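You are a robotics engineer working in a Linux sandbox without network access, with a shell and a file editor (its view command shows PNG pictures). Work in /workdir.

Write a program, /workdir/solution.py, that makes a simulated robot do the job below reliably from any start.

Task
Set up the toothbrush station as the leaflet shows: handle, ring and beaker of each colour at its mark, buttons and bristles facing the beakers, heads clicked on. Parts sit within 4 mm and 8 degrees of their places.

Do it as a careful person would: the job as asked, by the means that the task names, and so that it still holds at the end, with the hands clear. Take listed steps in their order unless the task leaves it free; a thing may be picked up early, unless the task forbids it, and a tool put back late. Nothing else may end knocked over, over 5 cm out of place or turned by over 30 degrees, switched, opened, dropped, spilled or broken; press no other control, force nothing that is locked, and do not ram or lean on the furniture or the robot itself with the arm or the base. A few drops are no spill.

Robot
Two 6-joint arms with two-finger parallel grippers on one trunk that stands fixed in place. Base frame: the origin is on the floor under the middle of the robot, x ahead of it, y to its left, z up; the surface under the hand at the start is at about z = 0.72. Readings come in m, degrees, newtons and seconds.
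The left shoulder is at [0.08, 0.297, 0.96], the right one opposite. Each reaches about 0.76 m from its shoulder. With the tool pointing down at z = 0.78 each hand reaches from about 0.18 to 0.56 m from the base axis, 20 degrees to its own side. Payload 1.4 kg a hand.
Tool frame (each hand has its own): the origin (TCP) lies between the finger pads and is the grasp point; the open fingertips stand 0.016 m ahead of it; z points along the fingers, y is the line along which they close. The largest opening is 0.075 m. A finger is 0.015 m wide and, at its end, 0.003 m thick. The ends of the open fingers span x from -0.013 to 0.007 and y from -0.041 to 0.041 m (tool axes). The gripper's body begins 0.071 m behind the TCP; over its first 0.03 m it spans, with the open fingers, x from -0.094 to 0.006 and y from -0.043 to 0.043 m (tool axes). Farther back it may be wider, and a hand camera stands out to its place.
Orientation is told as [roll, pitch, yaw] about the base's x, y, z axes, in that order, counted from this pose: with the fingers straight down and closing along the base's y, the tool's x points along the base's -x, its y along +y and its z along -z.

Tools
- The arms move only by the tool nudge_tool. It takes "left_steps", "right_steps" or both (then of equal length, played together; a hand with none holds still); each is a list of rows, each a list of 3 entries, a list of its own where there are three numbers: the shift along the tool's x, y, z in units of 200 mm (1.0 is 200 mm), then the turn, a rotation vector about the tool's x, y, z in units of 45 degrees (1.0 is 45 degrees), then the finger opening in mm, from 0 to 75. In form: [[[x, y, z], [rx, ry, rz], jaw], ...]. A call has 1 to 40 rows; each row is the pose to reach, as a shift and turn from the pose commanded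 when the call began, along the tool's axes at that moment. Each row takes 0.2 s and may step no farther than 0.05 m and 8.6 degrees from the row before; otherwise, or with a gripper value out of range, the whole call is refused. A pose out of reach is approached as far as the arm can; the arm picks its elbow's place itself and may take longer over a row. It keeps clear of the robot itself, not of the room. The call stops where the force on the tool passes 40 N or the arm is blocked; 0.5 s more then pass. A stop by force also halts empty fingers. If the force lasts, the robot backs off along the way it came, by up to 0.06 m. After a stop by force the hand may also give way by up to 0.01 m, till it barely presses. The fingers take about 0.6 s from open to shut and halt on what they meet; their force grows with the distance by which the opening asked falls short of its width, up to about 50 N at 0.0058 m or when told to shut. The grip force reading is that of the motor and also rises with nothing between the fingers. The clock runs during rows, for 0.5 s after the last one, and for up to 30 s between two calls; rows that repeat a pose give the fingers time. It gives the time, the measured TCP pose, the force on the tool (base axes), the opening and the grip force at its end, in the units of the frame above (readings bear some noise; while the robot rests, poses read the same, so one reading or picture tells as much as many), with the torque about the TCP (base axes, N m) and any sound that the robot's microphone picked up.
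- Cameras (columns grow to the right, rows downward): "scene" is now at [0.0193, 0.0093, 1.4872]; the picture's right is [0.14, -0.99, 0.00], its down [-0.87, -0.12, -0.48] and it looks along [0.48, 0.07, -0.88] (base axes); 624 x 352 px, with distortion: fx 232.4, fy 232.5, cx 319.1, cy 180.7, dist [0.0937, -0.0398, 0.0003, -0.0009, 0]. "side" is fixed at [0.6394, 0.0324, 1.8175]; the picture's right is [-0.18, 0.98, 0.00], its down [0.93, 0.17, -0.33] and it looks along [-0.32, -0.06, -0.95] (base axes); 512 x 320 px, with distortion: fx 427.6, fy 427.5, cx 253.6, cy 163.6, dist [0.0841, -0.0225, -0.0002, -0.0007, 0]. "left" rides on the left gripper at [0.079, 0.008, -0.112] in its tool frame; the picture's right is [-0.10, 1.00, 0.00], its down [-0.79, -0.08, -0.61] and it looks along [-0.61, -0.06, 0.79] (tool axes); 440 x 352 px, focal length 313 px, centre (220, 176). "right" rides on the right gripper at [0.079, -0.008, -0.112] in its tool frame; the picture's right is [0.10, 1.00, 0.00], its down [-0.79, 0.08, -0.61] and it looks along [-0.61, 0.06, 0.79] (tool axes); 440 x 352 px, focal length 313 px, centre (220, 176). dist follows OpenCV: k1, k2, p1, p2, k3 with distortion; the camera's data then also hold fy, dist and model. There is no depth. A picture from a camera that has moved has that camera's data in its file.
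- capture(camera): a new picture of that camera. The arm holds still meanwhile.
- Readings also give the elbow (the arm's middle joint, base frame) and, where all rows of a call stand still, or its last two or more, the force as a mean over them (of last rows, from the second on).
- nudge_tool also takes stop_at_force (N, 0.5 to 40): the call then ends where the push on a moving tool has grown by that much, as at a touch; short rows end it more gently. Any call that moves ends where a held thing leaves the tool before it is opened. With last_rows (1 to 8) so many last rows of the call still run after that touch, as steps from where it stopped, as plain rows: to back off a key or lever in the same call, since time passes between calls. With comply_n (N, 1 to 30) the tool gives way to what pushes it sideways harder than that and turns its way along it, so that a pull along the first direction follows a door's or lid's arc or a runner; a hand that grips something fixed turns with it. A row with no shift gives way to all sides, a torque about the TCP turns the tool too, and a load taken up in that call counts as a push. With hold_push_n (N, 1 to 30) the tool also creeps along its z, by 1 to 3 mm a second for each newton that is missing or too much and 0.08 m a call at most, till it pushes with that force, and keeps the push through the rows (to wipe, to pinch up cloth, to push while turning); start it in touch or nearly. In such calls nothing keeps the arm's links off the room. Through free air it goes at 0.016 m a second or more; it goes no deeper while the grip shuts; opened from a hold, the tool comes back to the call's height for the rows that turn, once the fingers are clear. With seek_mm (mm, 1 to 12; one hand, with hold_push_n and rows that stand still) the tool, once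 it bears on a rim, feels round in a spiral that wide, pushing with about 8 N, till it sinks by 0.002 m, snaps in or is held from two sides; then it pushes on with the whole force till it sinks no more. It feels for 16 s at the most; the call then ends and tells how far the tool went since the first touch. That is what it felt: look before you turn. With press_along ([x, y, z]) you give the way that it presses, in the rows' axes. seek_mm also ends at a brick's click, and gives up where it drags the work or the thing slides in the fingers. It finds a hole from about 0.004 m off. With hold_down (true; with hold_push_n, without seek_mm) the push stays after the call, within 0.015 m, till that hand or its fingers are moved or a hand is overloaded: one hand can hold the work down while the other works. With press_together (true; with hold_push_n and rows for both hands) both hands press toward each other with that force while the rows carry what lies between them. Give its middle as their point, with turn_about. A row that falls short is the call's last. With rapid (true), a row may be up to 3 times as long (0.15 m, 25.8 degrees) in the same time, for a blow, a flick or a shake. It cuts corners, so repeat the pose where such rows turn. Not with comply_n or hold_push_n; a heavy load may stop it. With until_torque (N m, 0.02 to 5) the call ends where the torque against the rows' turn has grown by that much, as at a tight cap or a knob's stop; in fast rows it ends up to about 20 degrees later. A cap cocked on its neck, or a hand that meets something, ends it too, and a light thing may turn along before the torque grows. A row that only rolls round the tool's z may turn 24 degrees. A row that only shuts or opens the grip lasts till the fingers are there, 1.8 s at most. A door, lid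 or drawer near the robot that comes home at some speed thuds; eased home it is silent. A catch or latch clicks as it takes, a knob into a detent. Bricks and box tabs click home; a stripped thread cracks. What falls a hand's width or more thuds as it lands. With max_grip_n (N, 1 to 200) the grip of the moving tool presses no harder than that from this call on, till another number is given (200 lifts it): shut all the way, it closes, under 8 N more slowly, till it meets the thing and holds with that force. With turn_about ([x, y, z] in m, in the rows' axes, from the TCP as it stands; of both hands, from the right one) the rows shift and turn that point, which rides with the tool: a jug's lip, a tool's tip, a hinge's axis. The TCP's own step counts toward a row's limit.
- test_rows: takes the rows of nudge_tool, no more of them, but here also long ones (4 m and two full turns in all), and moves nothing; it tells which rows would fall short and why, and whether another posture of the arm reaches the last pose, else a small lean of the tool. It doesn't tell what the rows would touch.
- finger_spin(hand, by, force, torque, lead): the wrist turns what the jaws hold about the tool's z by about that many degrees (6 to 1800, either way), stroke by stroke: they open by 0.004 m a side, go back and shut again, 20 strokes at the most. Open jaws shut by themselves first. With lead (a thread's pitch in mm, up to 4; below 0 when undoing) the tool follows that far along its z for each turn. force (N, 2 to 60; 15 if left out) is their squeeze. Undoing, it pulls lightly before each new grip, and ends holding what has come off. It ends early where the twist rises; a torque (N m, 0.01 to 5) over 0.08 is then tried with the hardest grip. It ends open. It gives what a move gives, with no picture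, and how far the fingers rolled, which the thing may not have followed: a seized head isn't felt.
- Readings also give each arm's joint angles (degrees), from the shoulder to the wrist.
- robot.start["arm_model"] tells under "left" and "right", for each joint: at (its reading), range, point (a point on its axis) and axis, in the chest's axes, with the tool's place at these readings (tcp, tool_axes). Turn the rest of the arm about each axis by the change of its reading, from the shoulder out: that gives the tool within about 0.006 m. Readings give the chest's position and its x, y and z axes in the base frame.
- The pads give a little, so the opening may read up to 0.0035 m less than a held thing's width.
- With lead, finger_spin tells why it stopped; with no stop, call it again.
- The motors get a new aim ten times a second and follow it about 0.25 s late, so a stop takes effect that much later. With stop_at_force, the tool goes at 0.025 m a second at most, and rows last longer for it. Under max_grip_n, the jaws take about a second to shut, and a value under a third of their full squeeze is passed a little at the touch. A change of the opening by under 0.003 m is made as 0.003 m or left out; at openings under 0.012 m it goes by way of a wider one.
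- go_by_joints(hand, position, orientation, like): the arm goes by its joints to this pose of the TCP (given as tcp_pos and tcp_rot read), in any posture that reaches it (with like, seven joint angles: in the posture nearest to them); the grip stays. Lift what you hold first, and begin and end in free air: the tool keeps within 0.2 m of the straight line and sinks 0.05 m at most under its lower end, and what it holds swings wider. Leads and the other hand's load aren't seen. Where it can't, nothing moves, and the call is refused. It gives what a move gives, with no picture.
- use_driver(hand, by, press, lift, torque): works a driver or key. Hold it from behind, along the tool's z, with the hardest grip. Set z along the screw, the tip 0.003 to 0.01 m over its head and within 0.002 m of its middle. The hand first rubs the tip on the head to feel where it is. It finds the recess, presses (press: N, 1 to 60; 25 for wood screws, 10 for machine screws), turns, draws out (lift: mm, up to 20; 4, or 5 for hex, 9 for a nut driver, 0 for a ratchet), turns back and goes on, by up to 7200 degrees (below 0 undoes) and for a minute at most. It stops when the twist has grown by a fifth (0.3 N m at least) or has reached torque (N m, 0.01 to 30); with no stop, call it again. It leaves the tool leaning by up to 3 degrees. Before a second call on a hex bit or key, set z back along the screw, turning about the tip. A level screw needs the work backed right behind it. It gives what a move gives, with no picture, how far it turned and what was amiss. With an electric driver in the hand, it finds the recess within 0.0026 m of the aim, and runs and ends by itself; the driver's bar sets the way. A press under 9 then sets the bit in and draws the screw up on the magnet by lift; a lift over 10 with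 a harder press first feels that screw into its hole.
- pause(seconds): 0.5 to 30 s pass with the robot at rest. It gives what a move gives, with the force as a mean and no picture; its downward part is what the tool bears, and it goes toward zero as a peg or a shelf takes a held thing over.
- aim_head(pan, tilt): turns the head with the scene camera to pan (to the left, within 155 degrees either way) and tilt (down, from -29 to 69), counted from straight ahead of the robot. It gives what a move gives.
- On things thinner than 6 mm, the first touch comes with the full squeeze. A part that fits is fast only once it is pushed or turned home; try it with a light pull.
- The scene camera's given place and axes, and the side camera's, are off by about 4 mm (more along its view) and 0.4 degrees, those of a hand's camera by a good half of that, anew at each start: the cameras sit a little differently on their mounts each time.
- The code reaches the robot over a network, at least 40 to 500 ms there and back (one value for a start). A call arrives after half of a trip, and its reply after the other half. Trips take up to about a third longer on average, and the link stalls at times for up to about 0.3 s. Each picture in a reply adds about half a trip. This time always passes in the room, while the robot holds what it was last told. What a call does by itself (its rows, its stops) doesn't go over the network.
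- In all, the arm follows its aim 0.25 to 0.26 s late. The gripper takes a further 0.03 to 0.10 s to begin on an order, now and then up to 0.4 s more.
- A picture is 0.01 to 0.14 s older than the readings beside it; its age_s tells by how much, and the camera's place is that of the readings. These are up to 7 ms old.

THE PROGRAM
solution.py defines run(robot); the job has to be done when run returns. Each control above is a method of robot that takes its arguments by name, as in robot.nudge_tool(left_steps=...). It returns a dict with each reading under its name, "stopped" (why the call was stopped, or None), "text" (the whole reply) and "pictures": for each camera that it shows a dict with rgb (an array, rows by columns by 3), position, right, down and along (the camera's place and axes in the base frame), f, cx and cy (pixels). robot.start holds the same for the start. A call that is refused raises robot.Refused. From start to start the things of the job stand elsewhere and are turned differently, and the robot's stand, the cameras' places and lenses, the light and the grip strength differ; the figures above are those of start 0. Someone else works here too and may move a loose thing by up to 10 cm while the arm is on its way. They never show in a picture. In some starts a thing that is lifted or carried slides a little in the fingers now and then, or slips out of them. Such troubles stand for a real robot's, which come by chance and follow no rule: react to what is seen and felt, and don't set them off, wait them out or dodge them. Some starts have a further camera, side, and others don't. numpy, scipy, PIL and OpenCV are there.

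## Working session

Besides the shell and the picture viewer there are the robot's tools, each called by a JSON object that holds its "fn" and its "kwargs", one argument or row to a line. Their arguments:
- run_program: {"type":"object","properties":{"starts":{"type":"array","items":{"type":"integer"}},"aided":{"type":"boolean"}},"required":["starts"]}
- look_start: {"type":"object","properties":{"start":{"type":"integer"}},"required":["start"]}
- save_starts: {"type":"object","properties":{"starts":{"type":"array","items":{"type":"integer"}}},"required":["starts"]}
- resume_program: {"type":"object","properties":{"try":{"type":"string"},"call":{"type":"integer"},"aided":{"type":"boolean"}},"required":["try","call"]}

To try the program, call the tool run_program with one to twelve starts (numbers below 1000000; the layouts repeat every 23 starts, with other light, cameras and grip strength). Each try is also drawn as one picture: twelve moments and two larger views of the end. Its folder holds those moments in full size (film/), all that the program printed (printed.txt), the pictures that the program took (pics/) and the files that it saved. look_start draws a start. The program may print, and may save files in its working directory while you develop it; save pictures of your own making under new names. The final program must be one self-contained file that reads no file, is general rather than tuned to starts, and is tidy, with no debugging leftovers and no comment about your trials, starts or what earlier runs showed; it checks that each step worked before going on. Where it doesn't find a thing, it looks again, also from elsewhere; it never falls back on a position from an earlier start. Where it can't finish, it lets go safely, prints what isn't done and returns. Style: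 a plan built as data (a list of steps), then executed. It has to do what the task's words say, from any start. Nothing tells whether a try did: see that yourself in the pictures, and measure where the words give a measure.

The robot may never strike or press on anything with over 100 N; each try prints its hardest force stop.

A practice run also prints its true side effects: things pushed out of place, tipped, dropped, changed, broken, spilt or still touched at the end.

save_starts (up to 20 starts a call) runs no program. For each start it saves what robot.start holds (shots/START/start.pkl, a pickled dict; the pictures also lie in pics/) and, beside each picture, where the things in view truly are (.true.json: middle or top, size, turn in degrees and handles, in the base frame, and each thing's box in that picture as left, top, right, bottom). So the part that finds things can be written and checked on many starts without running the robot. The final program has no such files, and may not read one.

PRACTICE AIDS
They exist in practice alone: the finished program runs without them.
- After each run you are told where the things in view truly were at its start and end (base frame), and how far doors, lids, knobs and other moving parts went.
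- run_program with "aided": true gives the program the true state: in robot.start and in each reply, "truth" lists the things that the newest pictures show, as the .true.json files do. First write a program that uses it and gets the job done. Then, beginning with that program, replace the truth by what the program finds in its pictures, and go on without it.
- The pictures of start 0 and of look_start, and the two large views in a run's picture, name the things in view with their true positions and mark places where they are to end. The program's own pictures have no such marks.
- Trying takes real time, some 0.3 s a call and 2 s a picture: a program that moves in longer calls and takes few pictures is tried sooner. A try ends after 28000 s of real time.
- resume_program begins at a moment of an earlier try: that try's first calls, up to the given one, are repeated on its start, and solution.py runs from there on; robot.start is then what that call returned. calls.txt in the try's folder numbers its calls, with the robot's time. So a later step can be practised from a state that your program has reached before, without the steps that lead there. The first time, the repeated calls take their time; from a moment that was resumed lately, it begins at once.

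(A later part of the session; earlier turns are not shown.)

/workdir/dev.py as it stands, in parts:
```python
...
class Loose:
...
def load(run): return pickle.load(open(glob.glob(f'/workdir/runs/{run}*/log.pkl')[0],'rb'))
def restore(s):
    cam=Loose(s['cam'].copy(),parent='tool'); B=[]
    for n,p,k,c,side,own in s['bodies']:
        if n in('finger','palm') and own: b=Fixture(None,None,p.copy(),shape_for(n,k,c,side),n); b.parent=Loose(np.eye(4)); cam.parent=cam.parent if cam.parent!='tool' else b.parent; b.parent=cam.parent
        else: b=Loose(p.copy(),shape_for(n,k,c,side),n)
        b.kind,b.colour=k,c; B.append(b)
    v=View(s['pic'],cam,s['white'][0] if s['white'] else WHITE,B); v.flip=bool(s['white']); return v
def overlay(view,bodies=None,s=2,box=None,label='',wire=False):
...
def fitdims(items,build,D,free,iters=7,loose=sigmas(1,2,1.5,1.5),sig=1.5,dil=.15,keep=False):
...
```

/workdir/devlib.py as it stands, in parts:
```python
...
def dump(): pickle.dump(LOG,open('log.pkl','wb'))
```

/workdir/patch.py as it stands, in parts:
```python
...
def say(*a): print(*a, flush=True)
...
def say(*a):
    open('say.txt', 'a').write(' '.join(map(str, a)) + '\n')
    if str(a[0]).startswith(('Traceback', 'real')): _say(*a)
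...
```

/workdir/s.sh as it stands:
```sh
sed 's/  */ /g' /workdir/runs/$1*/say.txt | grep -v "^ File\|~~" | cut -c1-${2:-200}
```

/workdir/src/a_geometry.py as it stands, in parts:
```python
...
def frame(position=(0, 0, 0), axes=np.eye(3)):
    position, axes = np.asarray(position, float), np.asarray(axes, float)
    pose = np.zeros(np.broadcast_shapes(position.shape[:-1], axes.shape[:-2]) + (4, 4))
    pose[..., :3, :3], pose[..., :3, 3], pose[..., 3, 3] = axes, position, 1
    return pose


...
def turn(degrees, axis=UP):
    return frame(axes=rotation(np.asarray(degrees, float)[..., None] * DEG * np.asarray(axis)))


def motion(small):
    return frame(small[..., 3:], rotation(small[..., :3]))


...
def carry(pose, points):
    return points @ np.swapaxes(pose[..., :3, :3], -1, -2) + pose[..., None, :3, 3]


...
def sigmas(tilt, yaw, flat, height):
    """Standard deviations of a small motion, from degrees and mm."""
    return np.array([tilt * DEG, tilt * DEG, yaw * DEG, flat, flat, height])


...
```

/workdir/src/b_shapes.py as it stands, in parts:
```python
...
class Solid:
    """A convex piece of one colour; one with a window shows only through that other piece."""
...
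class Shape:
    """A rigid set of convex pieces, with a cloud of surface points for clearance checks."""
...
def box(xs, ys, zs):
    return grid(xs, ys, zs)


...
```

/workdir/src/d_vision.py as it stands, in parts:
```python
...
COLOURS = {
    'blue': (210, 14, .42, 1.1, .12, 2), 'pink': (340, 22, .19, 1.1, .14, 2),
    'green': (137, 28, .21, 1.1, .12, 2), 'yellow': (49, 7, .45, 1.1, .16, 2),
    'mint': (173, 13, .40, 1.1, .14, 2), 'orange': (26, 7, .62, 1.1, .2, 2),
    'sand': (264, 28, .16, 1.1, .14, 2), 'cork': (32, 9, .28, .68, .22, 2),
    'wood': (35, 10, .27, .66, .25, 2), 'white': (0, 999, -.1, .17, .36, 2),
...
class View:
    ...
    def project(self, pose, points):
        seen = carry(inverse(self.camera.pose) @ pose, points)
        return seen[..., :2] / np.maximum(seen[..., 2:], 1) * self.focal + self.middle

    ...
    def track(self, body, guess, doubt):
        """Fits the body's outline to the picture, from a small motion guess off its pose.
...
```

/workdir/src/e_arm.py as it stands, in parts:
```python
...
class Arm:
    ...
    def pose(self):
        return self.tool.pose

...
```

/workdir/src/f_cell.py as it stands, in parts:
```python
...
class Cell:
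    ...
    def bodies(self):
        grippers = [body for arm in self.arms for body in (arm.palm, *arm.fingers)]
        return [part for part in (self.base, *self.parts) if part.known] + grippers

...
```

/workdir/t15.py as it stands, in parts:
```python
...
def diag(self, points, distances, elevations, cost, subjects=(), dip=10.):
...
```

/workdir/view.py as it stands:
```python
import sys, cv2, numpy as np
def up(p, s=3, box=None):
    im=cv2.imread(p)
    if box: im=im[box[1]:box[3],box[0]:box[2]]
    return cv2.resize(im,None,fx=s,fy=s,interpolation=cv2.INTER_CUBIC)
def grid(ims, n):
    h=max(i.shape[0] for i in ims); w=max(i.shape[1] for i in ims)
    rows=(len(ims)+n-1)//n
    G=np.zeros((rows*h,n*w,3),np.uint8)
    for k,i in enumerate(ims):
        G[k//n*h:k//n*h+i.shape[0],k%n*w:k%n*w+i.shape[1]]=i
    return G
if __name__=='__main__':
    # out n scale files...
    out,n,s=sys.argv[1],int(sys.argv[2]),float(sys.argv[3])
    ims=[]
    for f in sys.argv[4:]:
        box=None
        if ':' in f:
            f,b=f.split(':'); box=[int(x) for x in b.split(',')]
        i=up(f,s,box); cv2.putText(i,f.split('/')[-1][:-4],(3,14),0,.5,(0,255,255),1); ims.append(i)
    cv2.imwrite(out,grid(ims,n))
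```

View /workdir/v/a.png

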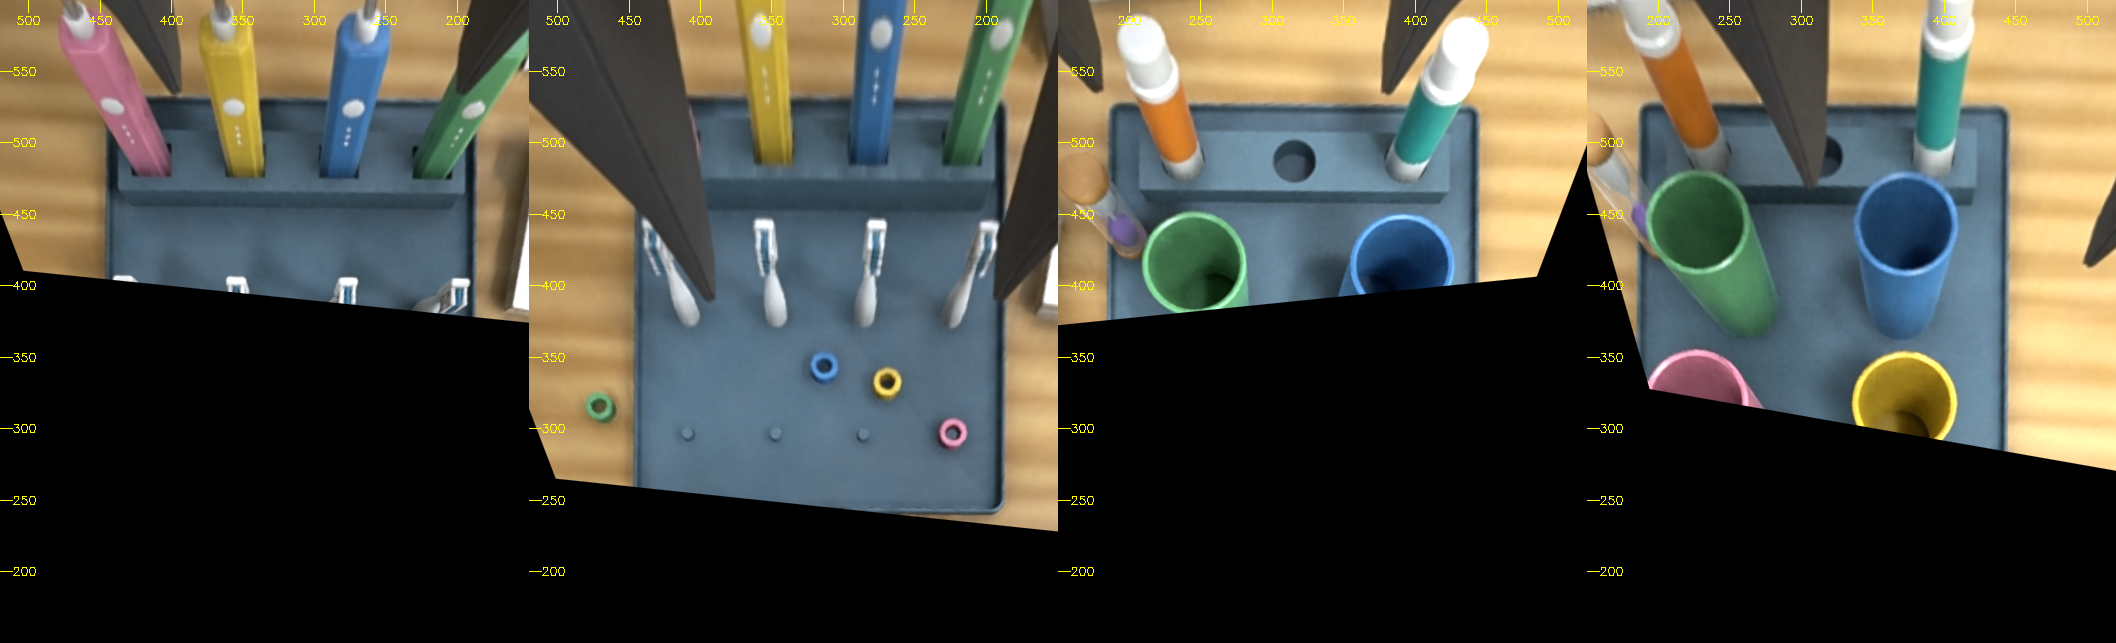

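```bash
cd /workdir; rm v/a.png; python3 - <<'EOF'
import json,cv2,glob,numpy as np
from view import grid as t
ims=[]
for k,name in ((19,'green marker ring'),(6,'green marker ring'),(15,'sand timer'),(17,'sand timer'),(18,'blue marker ring')):
    for f in glob.glob(f'shots/{k}/pics/*.true.json'):
        J=json.load(open(f)); J=J['things'] if isinstance(J,dict) else J
        for x in J:
            if x['name']==name:
                b=[v for kk,v in x.items() if isinstance(v,list) and len(v)==4][0]; im=cv2.imread(f.replace('.true.json','.png')); c=(int(b[0]+b[2])//2,int(b[1]+b[3])//2); r=max(14,int(b[3]-b[1]),int(b[2]-b[0]))
                im=cv2.copyMakeBorder(im,r,r,r,r,0)[c[1]:c[1]+2*r,c[0]:c[0]+2*r]; im=cv2.resize(im,(220,220),interpolation=cv2.INTER_CUBIC); cv2.putText(im,f'{k} {f.split("_")[-1][:5]}',(3,14),0,.5,(0,255,255),1); ims.append(im)
cv2.imwrite('v/a.png',t(ims,6))
EOF
```

```text
Traceback (most recent call last):
  File "<stdin>", line 9, in <module>
IndexError: list index out of range
```

View /workdir/v/a.png

```text
The path /workdir/v/a.png does not exist. Please provide a valid path.
```

```bash
cd /workdir; python3 - <<'EOF'
import json,cv2,glob,numpy as np,re
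from view import grid as t
ims=[]
for k,name in ((19,'green marker ring'),(6,'green marker ring'),(15,'sand timer'),(17,'sand timer'),(18,'blue marker ring')):
    for f in glob.glob(f'shots/{k}/pics/*.true.json'):
        J=json.load(open(f)); J=J['things'] if isinstance(J,dict) else J
        for x in J:
            if x['name']==name:
                P=json.load(open(f.replace('.true','')))
                d=np.array(x['centre'])-P['position']; q=np.array([d@P['right'],d@P['down'],d@P['along']])
                K=np.array([[P['f'],0,P['cx']],[0,P['f'],P['cy']],[0,0,1]]); c=np.int32(cv2.projectPoints(q[None],np.zeros(3),np.zeros(3),K,np.array(P.get('dist',[0.]*5)))[0].ravel())
                r=int(max(x['size'])*1.3*P['f']/q[2])+6; im=cv2.imread(f.replace('.true.json','.png'))
                im=cv2.copyMakeBorder(im,r,r,r,r,0)[c[1]:c[1]+2*r,c[0]:c[0]+2*r]; im=cv2.resize(im,(220,220),interpolation=cv2.INTER_CUBIC); cv2.putText(im,f'{k} {f.split("_")[-1][:5]}',(3,14),0,.5,(0,255,255),1); ims.append(im)
cv2.imwrite('v/a.png',t(ims,6))
EOF
```

```text
Traceback (most recent call last):
  File "<stdin>", line 13, in <module>
cv2.error: OpenCV(4.12.0) /io/opencv/modules/imgproc/src/resize.cpp:4208: error: (-215:Assertion failed) !ssize.empty() in function 'resize'
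```

View /workdir/v/a.png

```text
The path /workdir/v/a.png does not exist. Please provide a valid path.
```

```bash
cd /workdir; python3 - <<'EOF'
import json,cv2,glob,numpy as np,re
from view import grid as t
ims=[]
for k,name in ((19,'green marker ring'),(6,'green marker ring'),(15,'sand timer'),(17,'sand timer'),(18,'blue marker ring')):
    for f in glob.glob(f'shots/{k}/pics/*.true.json'):
        J=json.load(open(f)); J=J['things'] if isinstance(J,dict) else J
        for x in J:
            if x['name']==name:
                P=json.load(open(f.replace('.true','')))
                d=np.array(x['centre'])-P['position']; q=np.array([d@P['right'],d@P['down'],d@P['along']])
                K=np.array([[P['f'],0,P['cx']],[0,P['f'],P['cy']],[0,0,1]]); c=np.int32(cv2.projectPoints(q[None],np.zeros(3),np.zeros(3),K,np.array(P.get('dist',[0.]*5)))[0].ravel())
                r=int(max(x['size'])*1.3*P['f']/q[2])+6; im=cv2.imread(f.replace('.true.json','.png'))
                if r<0 or not(0<=c[0]<im.shape[1] and 0<=c[1]<im.shape[0]): continue
                im=cv2.copyMakeBorder(im,r,r,r,r,0)[c[1]:c[1]+2*r,c[0]:c[0]+2*r]; im=cv2.resize(im,(220,220),interpolation=cv2.INTER_CUBIC); cv2.putText(im,f'{k} {f.split("_")[-1][:5]}',(3,14),0,.5,(0,255,255),1); ims.append(im)
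cv2.imwrite('v/a.png',t(ims,6))
EOF
```

```text
(no output)
```

View /workdir/v/a.png

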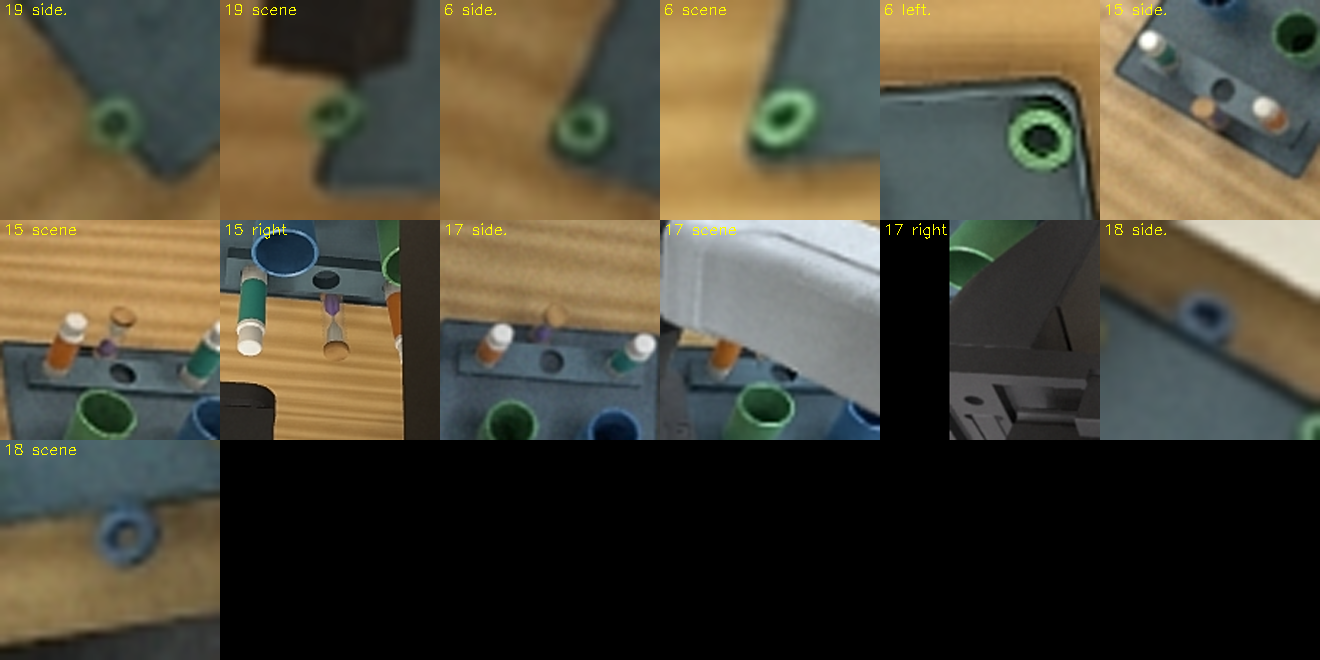

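```bash
cd /workdir; cat > t18.py <<'EOF'
from dev import *
COLOURS['tray']=(204,22,.14,.5,.1,2)
def tray(colour,D):
    w,d,h=D['w'],D['d'],D['h']; t=2.5; z=(D['z0'],h)
    S=[Solid('tray',box((-w+t,w-t),(-d+t,d-t),(0,5)))]
    for s in(-1,1):
        S+=[Solid('tray',box((s*w,s*(w-t)),(-d+3,d-3),z)),Solid('tray',box((-w+3,w-3),(s*d,s*(d-t)),z))]
    S+=[Solid('tray',box((-116,116),(70,110),(5,27)))]
    return Shape(S)
D=dict(w=130,d=145,h=10,z0=0)
items=[]
for run in('021_start0','021_start7','021_start13','021_start3'):
    L=load(run); c=None
    for s in L['views'][5:110]:
        if not s['white']: continue
        v=restore(s)
        H=[b.pose[:3,3] for b in v.bodies if b.kind=='handle']
        if c is None and len(H)==4: c=np.mean(H,0)
        if c is None: continue
        b=Loose(frame((c[0]-90,c[1],720))@turn(-90),tray(0,D),'tray'); b.colour='t'; v.bodies.append(b)
        if np.linalg.norm(v.camera.pose[:3,3]-b.pose[:3,3])>400: continue
        f=v.track(b,np.zeros(6),np.diag(sigmas(.4,.5,2,1.5)**2))
        if f.count>150 and f.share>.5: items.append((v,b))
print(len(items))
items=items[::max(1,len(items)//24)]
D=fitdims(items,tray,D,['w','d','h','z0'],loose=sigmas(.4,.5,2,1.5),keep=True)
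cv2.imwrite('v/a.png',tiles([overlay(v,[b],s=1) for v,b in items[::3]],4))
EOF
rm -f v/a.png; python3 t18.py
```

```text
25
w=130.93±0.10 d=146.26±0.25 h=10.30±0.07 z0=0.85±0.17 | share 0.76 med 0.15 25
```

View /workdir/v/a.png

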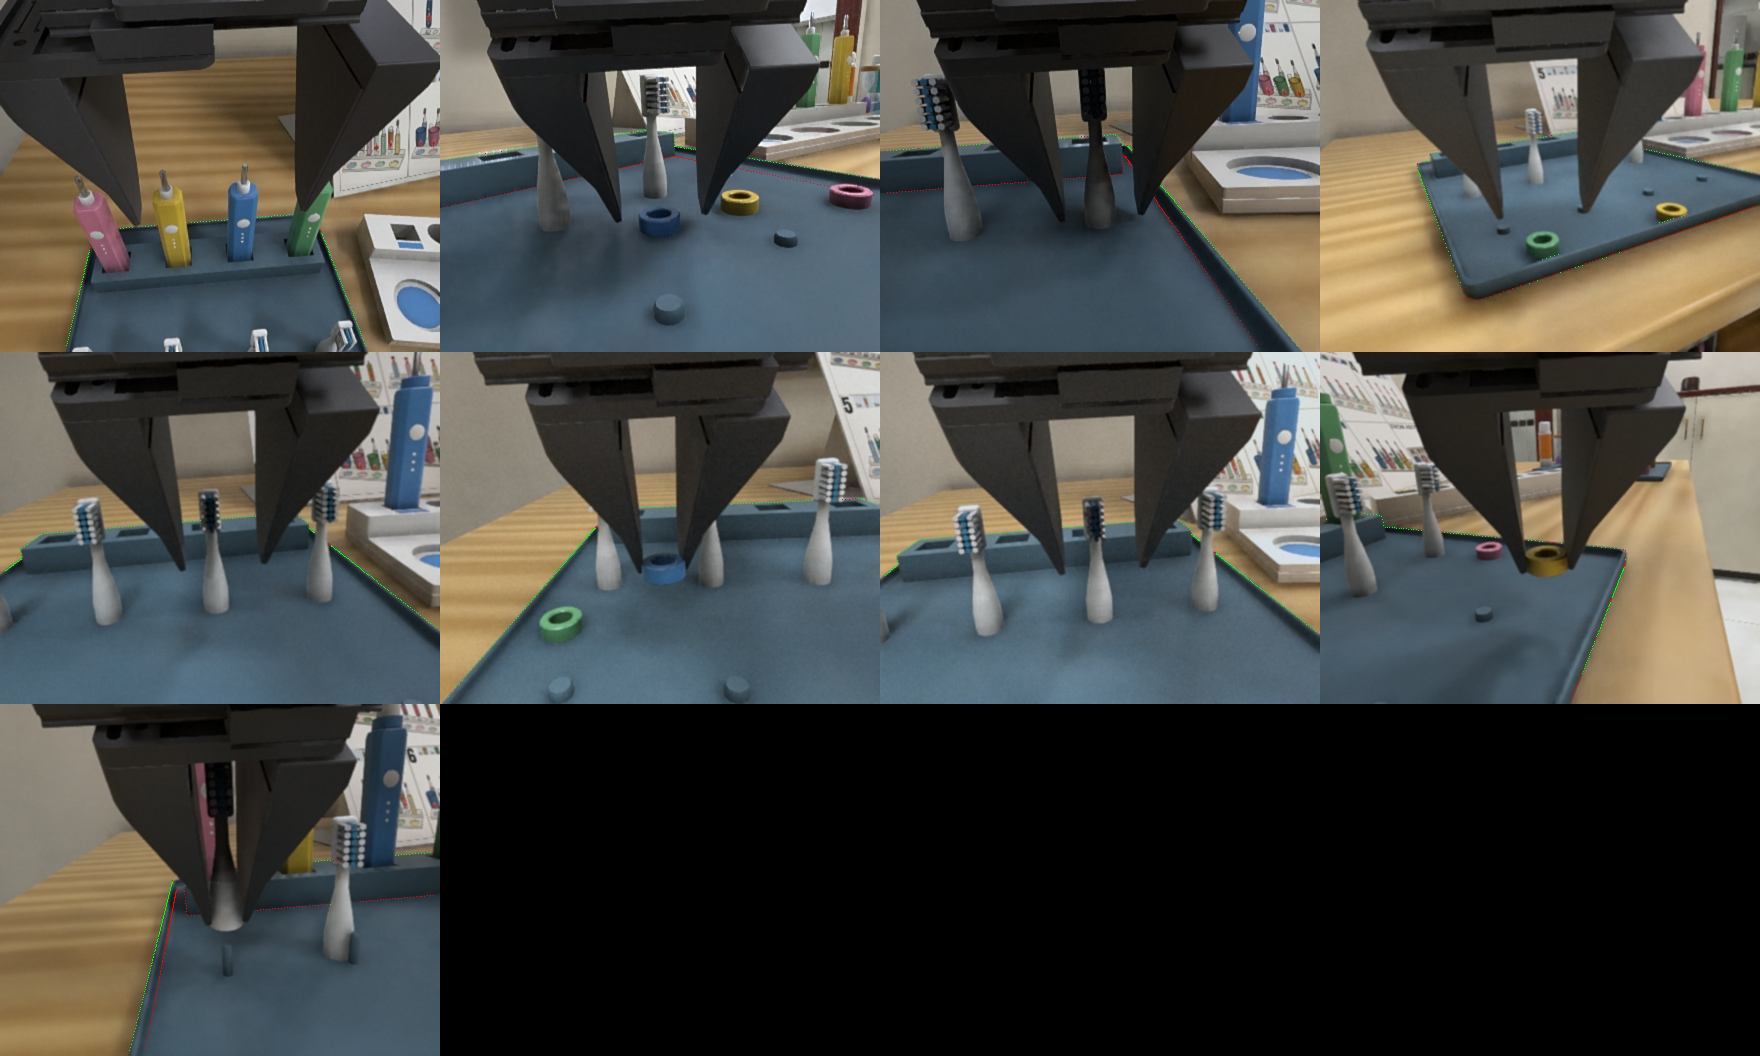

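```bash
cd /workdir; ls runs/021_start13/film | head -20; python3 - <<'EOF'
import cv2,glob
from view import grid as t
fs=sorted(glob.glob('/workdir/runs/021_start13/film/*'))
ims=[cv2.imread(f) for f in fs[8:12]]; print([i.shape for i in ims])
cv2.imwrite('/workdir/v/a.png',t([cv2.resize(i,None,fx=640/i.shape[1],fy=640/i.shape[1]) for i in ims],2))
from dev import *
L=load('021_start13')
for n,k,a,rep,cmds in L['calls']:
    if 531<=n<=548 or n in(574,575,576): print(n,k,rep['left_tcp_pos'],rep['left_tcp_rot'],rep['left_width'],rep['left_contact_force'],rep['left_joint angles'])
EOF
```

```text
00_0s.png
01_46s.png
02_105s.png
03_154s.png
04_260s.png
05_411s.png
06_641s.png
07_838s.png
08_1035s.png
09_1213s.png
10_1463s.png
11_1728s.png
[(400, 640, 3), (400, 640, 3), (400, 640, 3), (400, 640, 3)]
532 nudge_tool [0.4583, 0.2311, 0.7477] [4.4, -37.8, -30.2] 0.0126 [-3.7, -0.5, 5.4] [7.9, 33.0, 0.0, 130.1, -20.1, 80.8, -17.7]
533 nudge_tool [0.2843, 0.4094, 0.9825] [3.6, -20.0, -28.4] 0.0126 [-1.8, -3.0, -5.0] [-27.6, -12.8, 0.0, 114.9, 63.4, 75.6, -53.5]
534 nudge_tool [0.2844, 0.4094, 0.9826] [3.7, -20.0, -28.4] 0.0126 [0.0, -0.6, -2.2] [-27.5, -12.8, 0.0, 114.9, 63.4, 75.7, -53.5]
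535 aim_head [0.2844, 0.4094, 0.9827] [3.7, -20.0, -28.4] 0.0126 [-0.7, -1.4, -1.1] [-27.5, -12.8, 0.0, 114.8, 63.4, 75.7, -53.5]
537 nudge_tool [0.2845, 0.4095, 0.9828] [3.7, -20.0, -28.4] 0.0126 [0.5, -1.5, -1.7] [-27.6, -12.8, 0.0, 114.8, 63.4, 75.7, -53.5]
539 nudge_tool [0.2845, 0.4095, 0.9829] [3.7, -20.0, -28.4] 0.0126 [0.3, -0.6, -2.3] [-27.6, -12.9, 0.0, 114.8, 63.4, 75.7, -53.5]
541 nudge_tool [0.2846, 0.4096, 0.983] [3.7, -20.1, -28.5] 0.0126 [-0.4, -1.0, -2.5] [-27.6, -12.9, 0.0, 114.8, 63.4, 75.7, -53.5]
542 nudge_tool [0.3715, 0.456, 0.7373] [-0.1, -25.1, -30.4] 0.034 [-9.1, -2.0, 20.6] [-31.1, 33.4, 0.0, 123.4, 10.6, 68.0, -59.1]
543 nudge_tool [0.365, 0.4534, 0.7391] [-3.2, -23.5, -28.0] 0.0337 [-0.2, 0.5, 0.8] [-31.2, 33.7, 0.0, 121.8, 14.9, 68.3, -58.0]
544 nudge_tool [0.3728, 0.4554, 0.736] [-2.4, -24.2, -28.7] 0.0343 [-18.7, 1.9, 32.8] [-31.0, 34.8, 0.0, 120.7, 13.9, 68.0, -58.1]
545 nudge_tool [0.3643, 0.4552, 0.7395] [-3.6, -22.2, -27.4] 0.0337 [-1.6, -0.5, 2.3] [-31.1, 34.0, 0.0, 120.7, 16.5, 69.2, -57.5]
546 nudge_tool [0.3732, 0.4551, 0.7361] [-2.6, -24.1, -28.4] 0.034 [-17.1, 3.3, 32.0] [-30.9, 34.9, 0.0, 120.6, 14.0, 68.0, -57.8]
547 nudge_tool [0.489, 0.2253, 0.7366] [15.2, -45.8, -39.2] 0.0337 [-2.1, -0.4, 5.5] [9.3, 39.8, 0.0, 131.3, -38.4, 83.2, -20.5]
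548 nudge_tool [0.4891, 0.2252, 0.7368] [15.2, -45.8, -39.3] 0.0337 [-1.2, -0.3, 4.7] [9.3, 39.7, 0.0, 131.3, -38.4, 83.2, -20.5]
575 nudge_tool [0.4941, 0.0979, 0.7767] [1.7, -30.9, -75.6] 0.0751 [-0.8, 0.5, 0.7] [20.6, 45.1, 0.0, 91.0, 23.4, 66.3, -50.1]
576 nudge_tool [0.4766, 0.0595, 0.7487] [2.1, -38.5, -94.1] 0.0751 [-0.9, -0.3, 1.0] [22.4, 50.9, 0.0, 89.1, 23.5, 54.6, -65.7]
```

View /workdir/v/a.png

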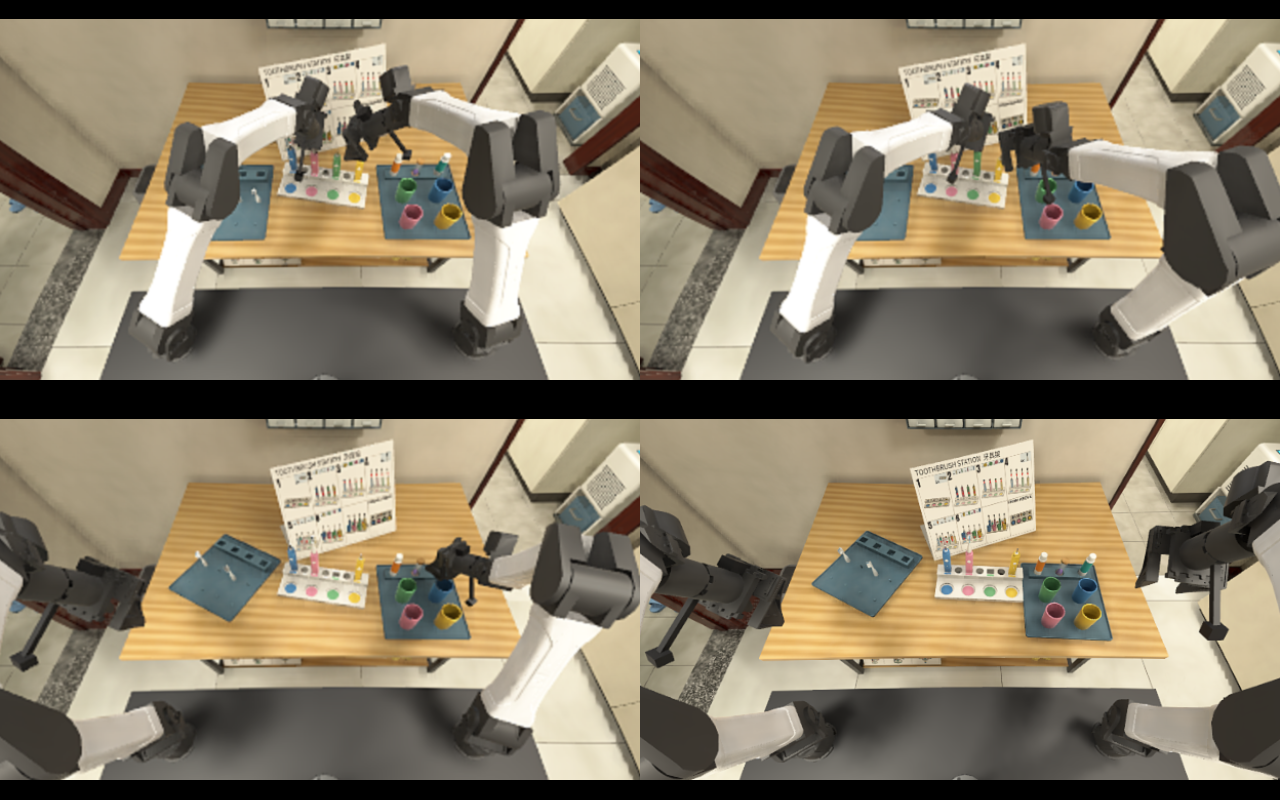

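```bash
cd /workdir; cat > pecks.py <<'EOF'
import sys,glob,re
for f in sorted(glob.glob(f'/workdir/runs/{sys.argv[1]}*/say.txt')):
    out=[]; cur=None
    for l in open(f):
        if l.startswith('== set in'): w=l.split(); cur=w[4][0]+w[5][:4]+('' if w[6]=='0' else w[6]); out.append([cur])
        if 'peck' in l:
            n=[float(x) for x in re.findall(r'-?\d+\.?\d*',l)]; out[-1].append(f'{n[0]:g},{n[1]:g}>{n[4]:.0f}')
    print(f.split('/')[-2],' | '.join(' '.join(o) for o in out if len(o)>1 and (len(sys.argv)<3 or any(k in o[0] for k in sys.argv[2:]))))
EOF
python3 pecks.py 021 hand disp time;  sh s.sh 021_start13 | grep "above\|peck\|left \[" | head -24; sh s.sh 021_start7 | grep "above\|peck\|left \[" | head -20
```

```text
021_start0 bhand 0,0>24 0,0>24 0,-1>17 | phand 0,0>24 0,0>23 0,-1>16 | ghand 0,0>16 | yhand 0,0>16 | mdisp 0,0>18 | odisp 0,0>16
021_start13 bhand 0,0>25 0,0>25 0,-1>25 1.2,0>25 -1.2,0>25 0,1.2>25 1.3,-1.5>17 | phand 0,0>16 | ghand 0,0>17 | yhand 0,0>17
021_start3 mdisp2 0,0>24 0,0>25 0,-1>12 | odisp 0,0>24 0,0>25 0,-1>24 1.2,0>24 -1.2,0>12
021_start7 bhand 0,0>24 0,0>24 0,-1>15 | phand 0,0>24 0,0>24 0,-1>18 | ghand 0,0>18 | yhand 0,0>19 | mdisp 0,0>16 | odisp 0,0>14
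 above [ 2. 2.7 29.4] rot [ 3.2 -3. 0.1]
 peck [0. 0.] -> [-0.4 5.7 25.4] [-2.6 1.1 0.9]
 above [ 2.7 2.8 30. ] rot [ 3.2 -3.3 -0.1]
 peck [0. 0.] -> [ 1.1 6. 25.3] [ 0.9 -0.7 2.6]
 above [ 1.4 -0.2 28.5] rot [ 3.2 -2.8 -0. ]
 peck [ 0. -1.] -> [-0.8 5.3 25.2] [-0.9 0.5 1.2]
 above [ 3.7 0.9 26.1] rot [ 3. -3.1 -0.1]
 peck [1.2 0. ] -> [ 1.6 5.8 25.3] [-2.3 0.9 0.3]
 above [ 0.3 0.9 27. ] rot [ 2.9 -2.9 0. ]
 peck [-1.2 0. ] -> [-1.1 6. 25.4] [ 0.1 -0.5 2.1]
 above [ 1.2 2.6 28.3] rot [ 2.9 -3. -0.1]
 peck [0. 1.2] -> [-0.3 7. 24.6] [-1.5 0.7 0.7]
 above [ 2.6 0.4 27.6] rot [ 2.9 -2.9 0.1]
 peck [ 1.3 -1.5] -> [ 0.3 -0.3 16.9] [-1.6 0.1 -0.7]
 left [-0.1 0.5 0.4] rot [ 0.2 0. -0.3]
 above [ 2.5 1. 28.1] rot [ 3.1 -3.1 -0.1]
 peck [0. 0.] -> [ 0.7 -0.2 16. ] [-1.2 -0.1 -0.7]
 left [0.8 0. 0.5] rot [ 0. -0.2 0.9]
 above [ 0.8 -0.3 25.2] rot [ 2.9 -2.8 0.1]
 peck [0. 0.] -> [ 0.7 0.3 16.7] [ 0.4 0.5 -0.5]
 left [1.3 1.1 0.9] rot [ 0.4 -0. -3.9]
 above [ 1.7 1.3 28.7] rot [ 2.8 -2.9 -0.2]
 peck [0. 0.] -> [ 0.4 0.9 16.8] [-1.5 1.8 -0.7]
 left [0.8 0.7 0.3] rot [ 0.3 -0.5 -3. ]
 above [ 0.8 1.2 27.3] rot [ 2.9 -2.7 -0.2]
 peck [0. 0.] -> [ 1. 7.6 23.7] [-1. -0.1 1.4]
 above [ 1. -0.4 27. ] rot [ 3.1 -3. -0.2]
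 peck [0. 0.] -> [ 1. 5.6 24. ] [-2.7 1.6 1.3]
 above [-0.3 -0.3 27.4] rot [ 3. -3. 0.]
 peck [ 0. -1.] -> [ 0. 0.1 15. ] [ 1.9 -0.6 -1.2]
 left [0.6 0.3 0. ] rot [ 0.2 -0. -0.4]
 above [ 1.7 1.6 28.4] rot [ 3.1 -2.9 0. ]
 peck [0. 0.] -> [ 0.8 5.5 24. ] [-0.9 0.7 1. ]
 above [ 1.3 2.2 28.1] rot [ 3.2 -3. 0.1]
 peck [0. 0.] -> [ 1. 4.2 24.2] [-1.3 1.1 1.1]
 above [ 3.2 -1.5 26.2] rot [ 2.9 -3.1 -0.2]
 peck [ 0. -1.] -> [ 0.3 -0. 17.5] [-0.4 1.2 -0.7]
 left [0.7 0.3 0.5] rot [ 0.4 -0.2 2.6]
 above [-0.5 0.9 26.7] rot [ 2.9 -2.8 0.1]
 peck [0. 0.] -> [ 0.5 0.7 17.6] [-2.4 1.4 -1.9]
 left [2.5 1.1 0.4] rot [ 0.7 0.2 -8. ]
 above [ 0.3 -2.6 25.7] rot [ 2.5 -2.5 -0.2]
 peck [0. 0.] -> [ 1. 1.1 19.2] [-1.7 1.8 -0.4]
 left [1.6 0.6 1.6] rot [ 0.3 -0.2 -1.7]
```

```bash
cd /workdir; python3 pecks.py 021 head ring; sh s.sh 021_start0 | awk '/yellow head 0/,/mint disp/' | grep "^ #" | cut -c1-12 | tr '\n' ' '; cat > t19.py <<'EOF'
from dev import *
import dev
# the carrier's fingers as the observer sees them
ims=[]
for run in sys.argv[1:]:
    L=load(run)
    for k,s in enumerate(L['views']):
        if not s['white'] or not any(w in s['note'] for w in('head','ring')): continue
        v=restore(s); F=[b for b in v.bodies if b.name=='finger' and not isinstance(b,Fixture)]
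        base=[b for b in v.bodies if b.kind=='base']
        if not base: continue
        H=[b for b in v.bodies if b.kind=='handle' and b.colour in s['note']][0]; tip=carry(H.pose,np.array([[0,0,143.]]))[0]
        if np.linalg.norm(F[0].pose[:3,3]-tip)>32: continue
        o=[]
        for b in F:
            f=v.track(b,np.zeros(6),np.diag(sigmas(.3,.3,2,2)**2))
            if f.count>12: o.append(f'n{f.count} {f.share:.2f} {(base[0].pose[:3,:3].T@b.pose[:3,:3]@(motion(f.small)@[0,0,10,1]-[0,0,10,1])[:3]).round(1)}')
        print(run[-2:],k,s['note'][11:],' | '.join(o))
EOF
python3 t19.py 021_start0 021_start13 | awk 'NR%2==0' | head -60
```

```text
021_start0 bring 0,0>17 | pring 0,0>17 | pring1 0,0>17 | gring 0,0>16 | yring 0,0>17 | bhead 0,0>12 | phead 0,0>17 0,0>17 0,-1>10 | phead1 0,0>8 | phead2 0,0>8 | phead3 0,0>8 | phead4 0,0>8 | ghead 0,0>13 | yhead 0,0>18 0,0>18 0,-1>18 1.2,0>18 -1.2,0>12
021_start13 bring 0,0>20 | pring 0,0>16 | gring 0,0>18 | yring 0,0>17 | yring1 0,0>20 | yring2 0,0>20 | bhead 0,0>9 | bhead1 0,0>10 | bhead2 0,0>8 | bhead3 0,0>8 | bhead4 0,0>9 | phead 0,0>12 | ghead 0,0>12 | ghead1 0,0>10 | ghead2 0,0>10 | ghead3 0,0>28 0,0>28 0,-1>23 1.2,0>23 -1.2,0>22 0,1.2>22 1.3,-1.5>22 -1.3,-1.5>21
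021_start3 bring3 0,0>23 0,0>20 | bring4 0,0>18 | gring 0,0>17 | yring 0,0>15 | yring1 0,0>16 | yring2 0,0>15 | bhead 0,0>13 | ghead 0,0>12 | yhead 0,0>13
021_start7 bring 0,0>17 | pring 0,0>16 | gring 0,0>16 | yring1 0,0>14 | bhead1 0,0>8 | bhead2 0,0>11 | bhead3 0,0>9 | phead 0,0>13 | yhead 0,0>12 | yhead1 0,0>7 | yhead2 0,0>18 0,0>17 0,-1>11 | yhead3 0,0>9 | yhead4 0,0>12
 #442 v128 L  #445 v129 L  #448 v130 L  #450 v131 R  #452 v132 L  #455 v133 L  #457 v134 R  #461 v135 R  #465 v136 R  #468 v137 R  #472 v138 R  #478 SOUND   #482 v139 R t0 62 pink ring n22 0.95 [-0.2 -1.1 -0.2] | n64 0.77 [ 0.4 -0.2 -1.3]
t0 66 pink ring n21 0.86 [-0.1 -1.4 -0.1] | n65 0.86 [ 0.6 -0.3 -1.3]
t0 84 yellow ring n65 0.77 [ 0.6 -0.4 -1.8]
t0 101 pink head n22 0.91 [ 0.3 -1.2 -0.6] | n61 0.59 [ 0.7  0.4 -2.8]
t0 103 pink head n63 0.51 [ 0.4  0.3 -1.7]
t0 111 pink head n54 0.81 [ 0.5  0.1 -1.8]
t0 115 pink head n50 0.72 [ 1.   1.5 -2.7]
t0 126 green head n64 0.72 [ 0.9  0.3 -2.1]
t0 135 yellow head n63 0.75 [ 0.7  0.2 -2.4]
t0 137 yellow head n64 0.70 [ 0.9  0.1 -3. ]
13 54 blue ring n18 0.94 [-0.1 -0.4 -0.2] | n53 0.77 [ 1.   0.9 -2.1]
13 72 green ring n67 0.69 [ 1.1  1.1 -2. ]
13 82 yellow ring n24 0.96 [-0.4 -0.6 -0.8] | n66 0.76 [ 1.1  0.2 -2.1]
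13 86 yellow ring n65 0.66 [ 1.   0.8 -1.9]
13 98 blue head n65 0.66 [ 0.7  0.4 -1.7]
13 110 blue head n52 0.81 [ 1.1  0.5 -2. ]
13 121 pink head n65 0.72 [ 0.7  0.3 -1.5]
13 130 green head n54 0.76 [ 0.9  1.4 -1.1]
13 134 green head n28 0.93 [ 1.8  1.2 -1.3]
13 138 green head n25 0.88 [0.3 0.4 0.1] | n65 0.75 [ 1.8  1.5 -0.8]
13 142 green head n24 0.96 [0.3 0.6 0.5] | n60 0.73 [ 1.6  1.5 -0.3]
13 144 green head n22 0.91 [0.5 1.  1.1] | n66 0.65 [ 2.1  1.4 -3.6]
13 146 green head n14 0.86 [0.6 1.1 1.4] | n64 0.61 [ 2.2  1.5 -3.2]
13 148 green head n14 0.93 [0.6 1.1 1.5] | n66 0.41 [ 1.   0.5 -2.1]
```

```bash
cd /workdir; rm -f v/a.png; python3 - <<'EOF'
from dev import *
ims=[]
for run,ks in(('021_start0',(62,84,126,135)),('021_start13',(54,72,121,130))):
    L=load(run)
    for k in ks:
        v=restore(L['views'][k]); F=[b for b in v.bodies if b.name=='finger' and not isinstance(b,Fixture)]
        c=np.int32(v.project(F[0].pose,np.array([[-8,0,-8.]]))[0]); ims.append(overlay(v,F,s=4,box=(c[0]-50,c[1]-55,c[0]+50,c[1]+55),label=str(k)))
cv2.imwrite('v/a.png',tiles(ims,4))
EOF
```

```text
(no output)
```

View /workdir/v/a.png

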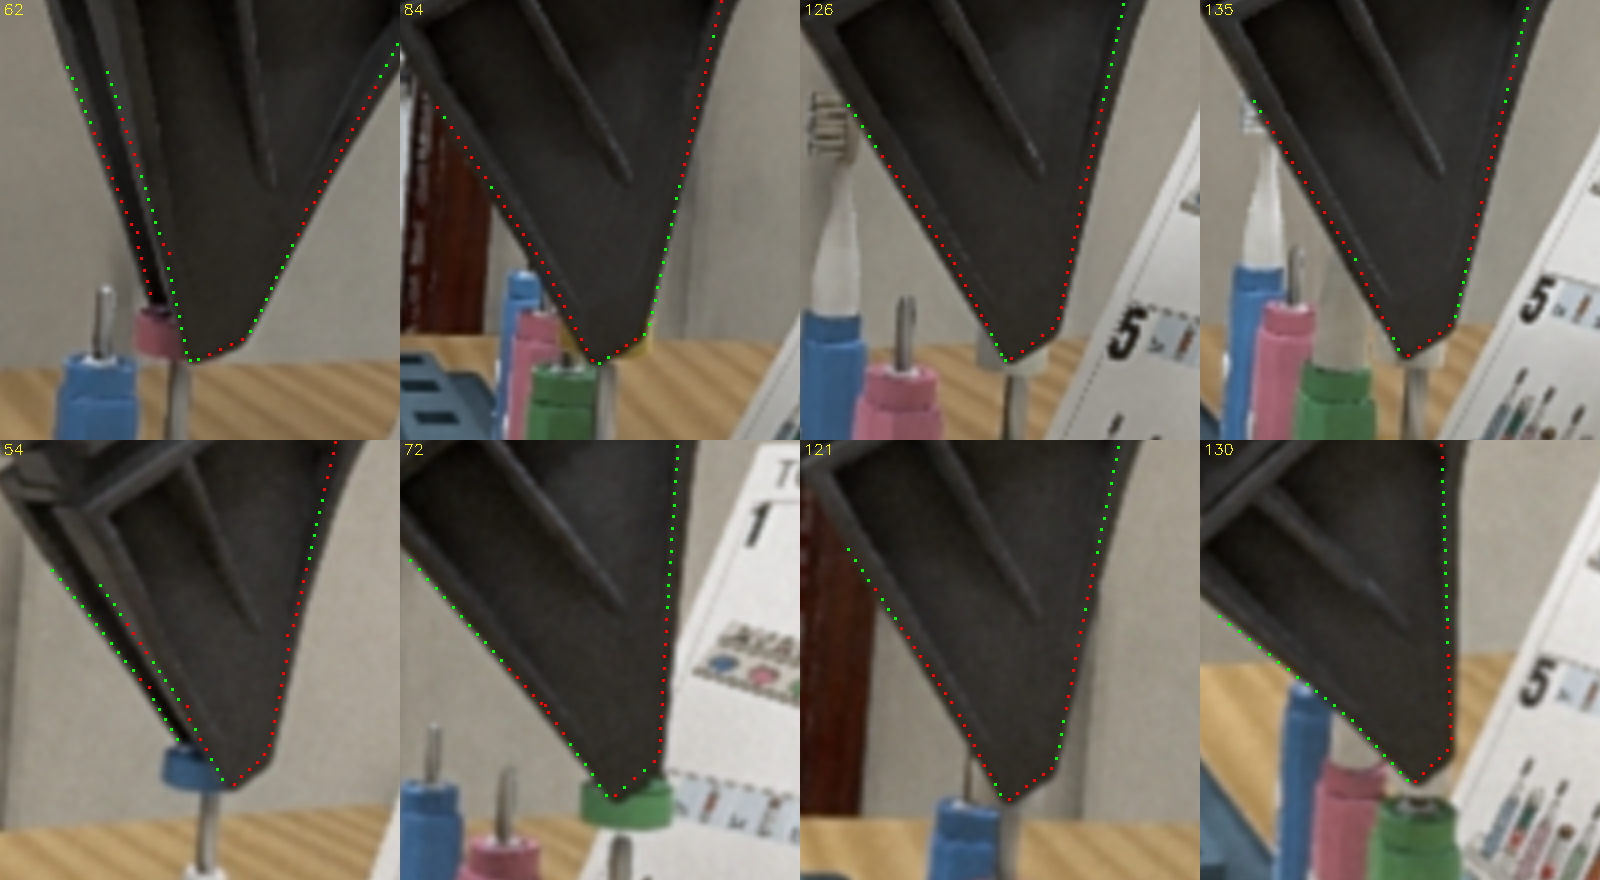

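```bash
cd /workdir; cat > t20.py <<'EOF'
from dev import *
D=dict(f0=5.9,f0o=5.9,t0=3,z0=14.7,b0=-6.5,b0o=-6.5,zb=14.1,tb=1.5,ib=-.1,
       f1=4.5,f1o=4.5,t1=7.5,i1=.5,b1=-24.6,b1o=-24.6,tb1=6,ib1=.5,
       f2=6.2,f2o=6.2,i2=3,t2=21,b2=-56.1,b2o=-56.1,ib2=1.6,tb2=17)
def build(side,D):
    g=D
    tip=[(g['f0'],0,g['z0']),(g['f0o'],g['t0'],g['z0']),(g['b0'],g['ib'],g['zb']),(g['b0o'],g['tb'],g['zb'])]
    kink=[(g['f1'],g['i1'],-7.5),(g['f1o'],g['t1'],-7.5),(g['b1'],g['ib1'],-7.5),(g['b1o'],g['tb1'],-7.5)]
    knee=[(g['f2'],g['i2'],-45),(g['f2o'],g['t2'],-45),(g['b2'],g['ib2'],-45),(g['b2o'],g['tb2'],-45)]
    root=[(6.6,24,-53),*box((-72,9),(4,24),(-66,))]
    return Shape([Solid(c,np.array(p)*[1,side,1]) for c,p in(('dark',tip+kink),('dark',kink+knee),(None,knee+root))])
items=[];own=[]
for run in('021_start0','021_start7','021_start13','021_start3'):
    L=load(run)
    for k,s in enumerate(L['views'][:125 if run[-2:]=='13' else None]):
        if not s['white']: continue
        v=restore(s); F=[b for b in v.bodies if b.name=='finger']; sides=[x[4][0] for x in s['bodies'] if x[0]=='finger']
        for b,side in zip(F,sides):
            b.colour=side
            if isinstance(b,Fixture):
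                if k in(2,4,6,8,12,30,60):
                    c=Loose(b.pose,b.shape,'finger'); c.colour=side; v.bodies[v.bodies.index(b)]=c; own.append((v,c))
            elif np.linalg.norm(b.pose[:3,3]-v.camera.pose[:3,3])<310 and k%2==0:
                f=v.track(b,np.zeros(6),np.diag(sigmas(.3,.3,1.5,1.5)**2))
                if f.count>40 and f.share>.55: items.append((v,b))
items=items[::max(1,len(items)//60)]
print(len(items),len(own))
D=fitdims(items+own[::2],build,D,list(D),iters=6,loose=sigmas(.2,.2,.6,.6),keep=True,sig=1.)
pickle.dump(D,open('finger.pkl','wb'))
ims=[]
for v,b in items[::len(items)//8][:8]:
    c=np.int32(v.project(b.pose,np.array([[-8,0,-8.]]))[0]); ims.append(overlay(v,[b],s=3,box=(c[0]-50,c[1]-55,c[0]+50,c[1]+55)))
cv2.imwrite('v/a.png',tiles(ims,4))
for it in(items,own): print(np.mean([v.track(b,np.zeros(6),np.diag(sigmas(.2,.2,.6,.6)**2)).share for v,b in it]))
EOF
rm v/a.png; time python3 t20.py
```

```text
110 56
f0=6.22±0.06 f0o=6.28±0.06 t0=3.16±0.05 z0=14.43±0.05 b0=-4.96±0.10 b0o=-5.25±0.08 zb=14.60±0.06 tb=1.89±0.16 ib=0.04±0.02 f1=6.59±0.06 f1o=4.86±0.09 t1=7.61±0.08 i1=0.19±0.07 b1=-23.82±0.12 b1o=-25.91±0.08 tb1=4.48±0.13 ib1=0.33±0.04 f2=6.81±0.07 f2o=5.44±0.10 i2=3.87±0.20 t2=22.40±0.13 b2=-55.92±0.16 b2o=-56.20±0.14 ib2=2.45±0.07 tb2=23.16±0.26 | share 0.89 med 0.3 138
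0.8902713168316536
0.964448207950649
real	0m36.832s
user	0m35.364s
sys	0m0.615s
```

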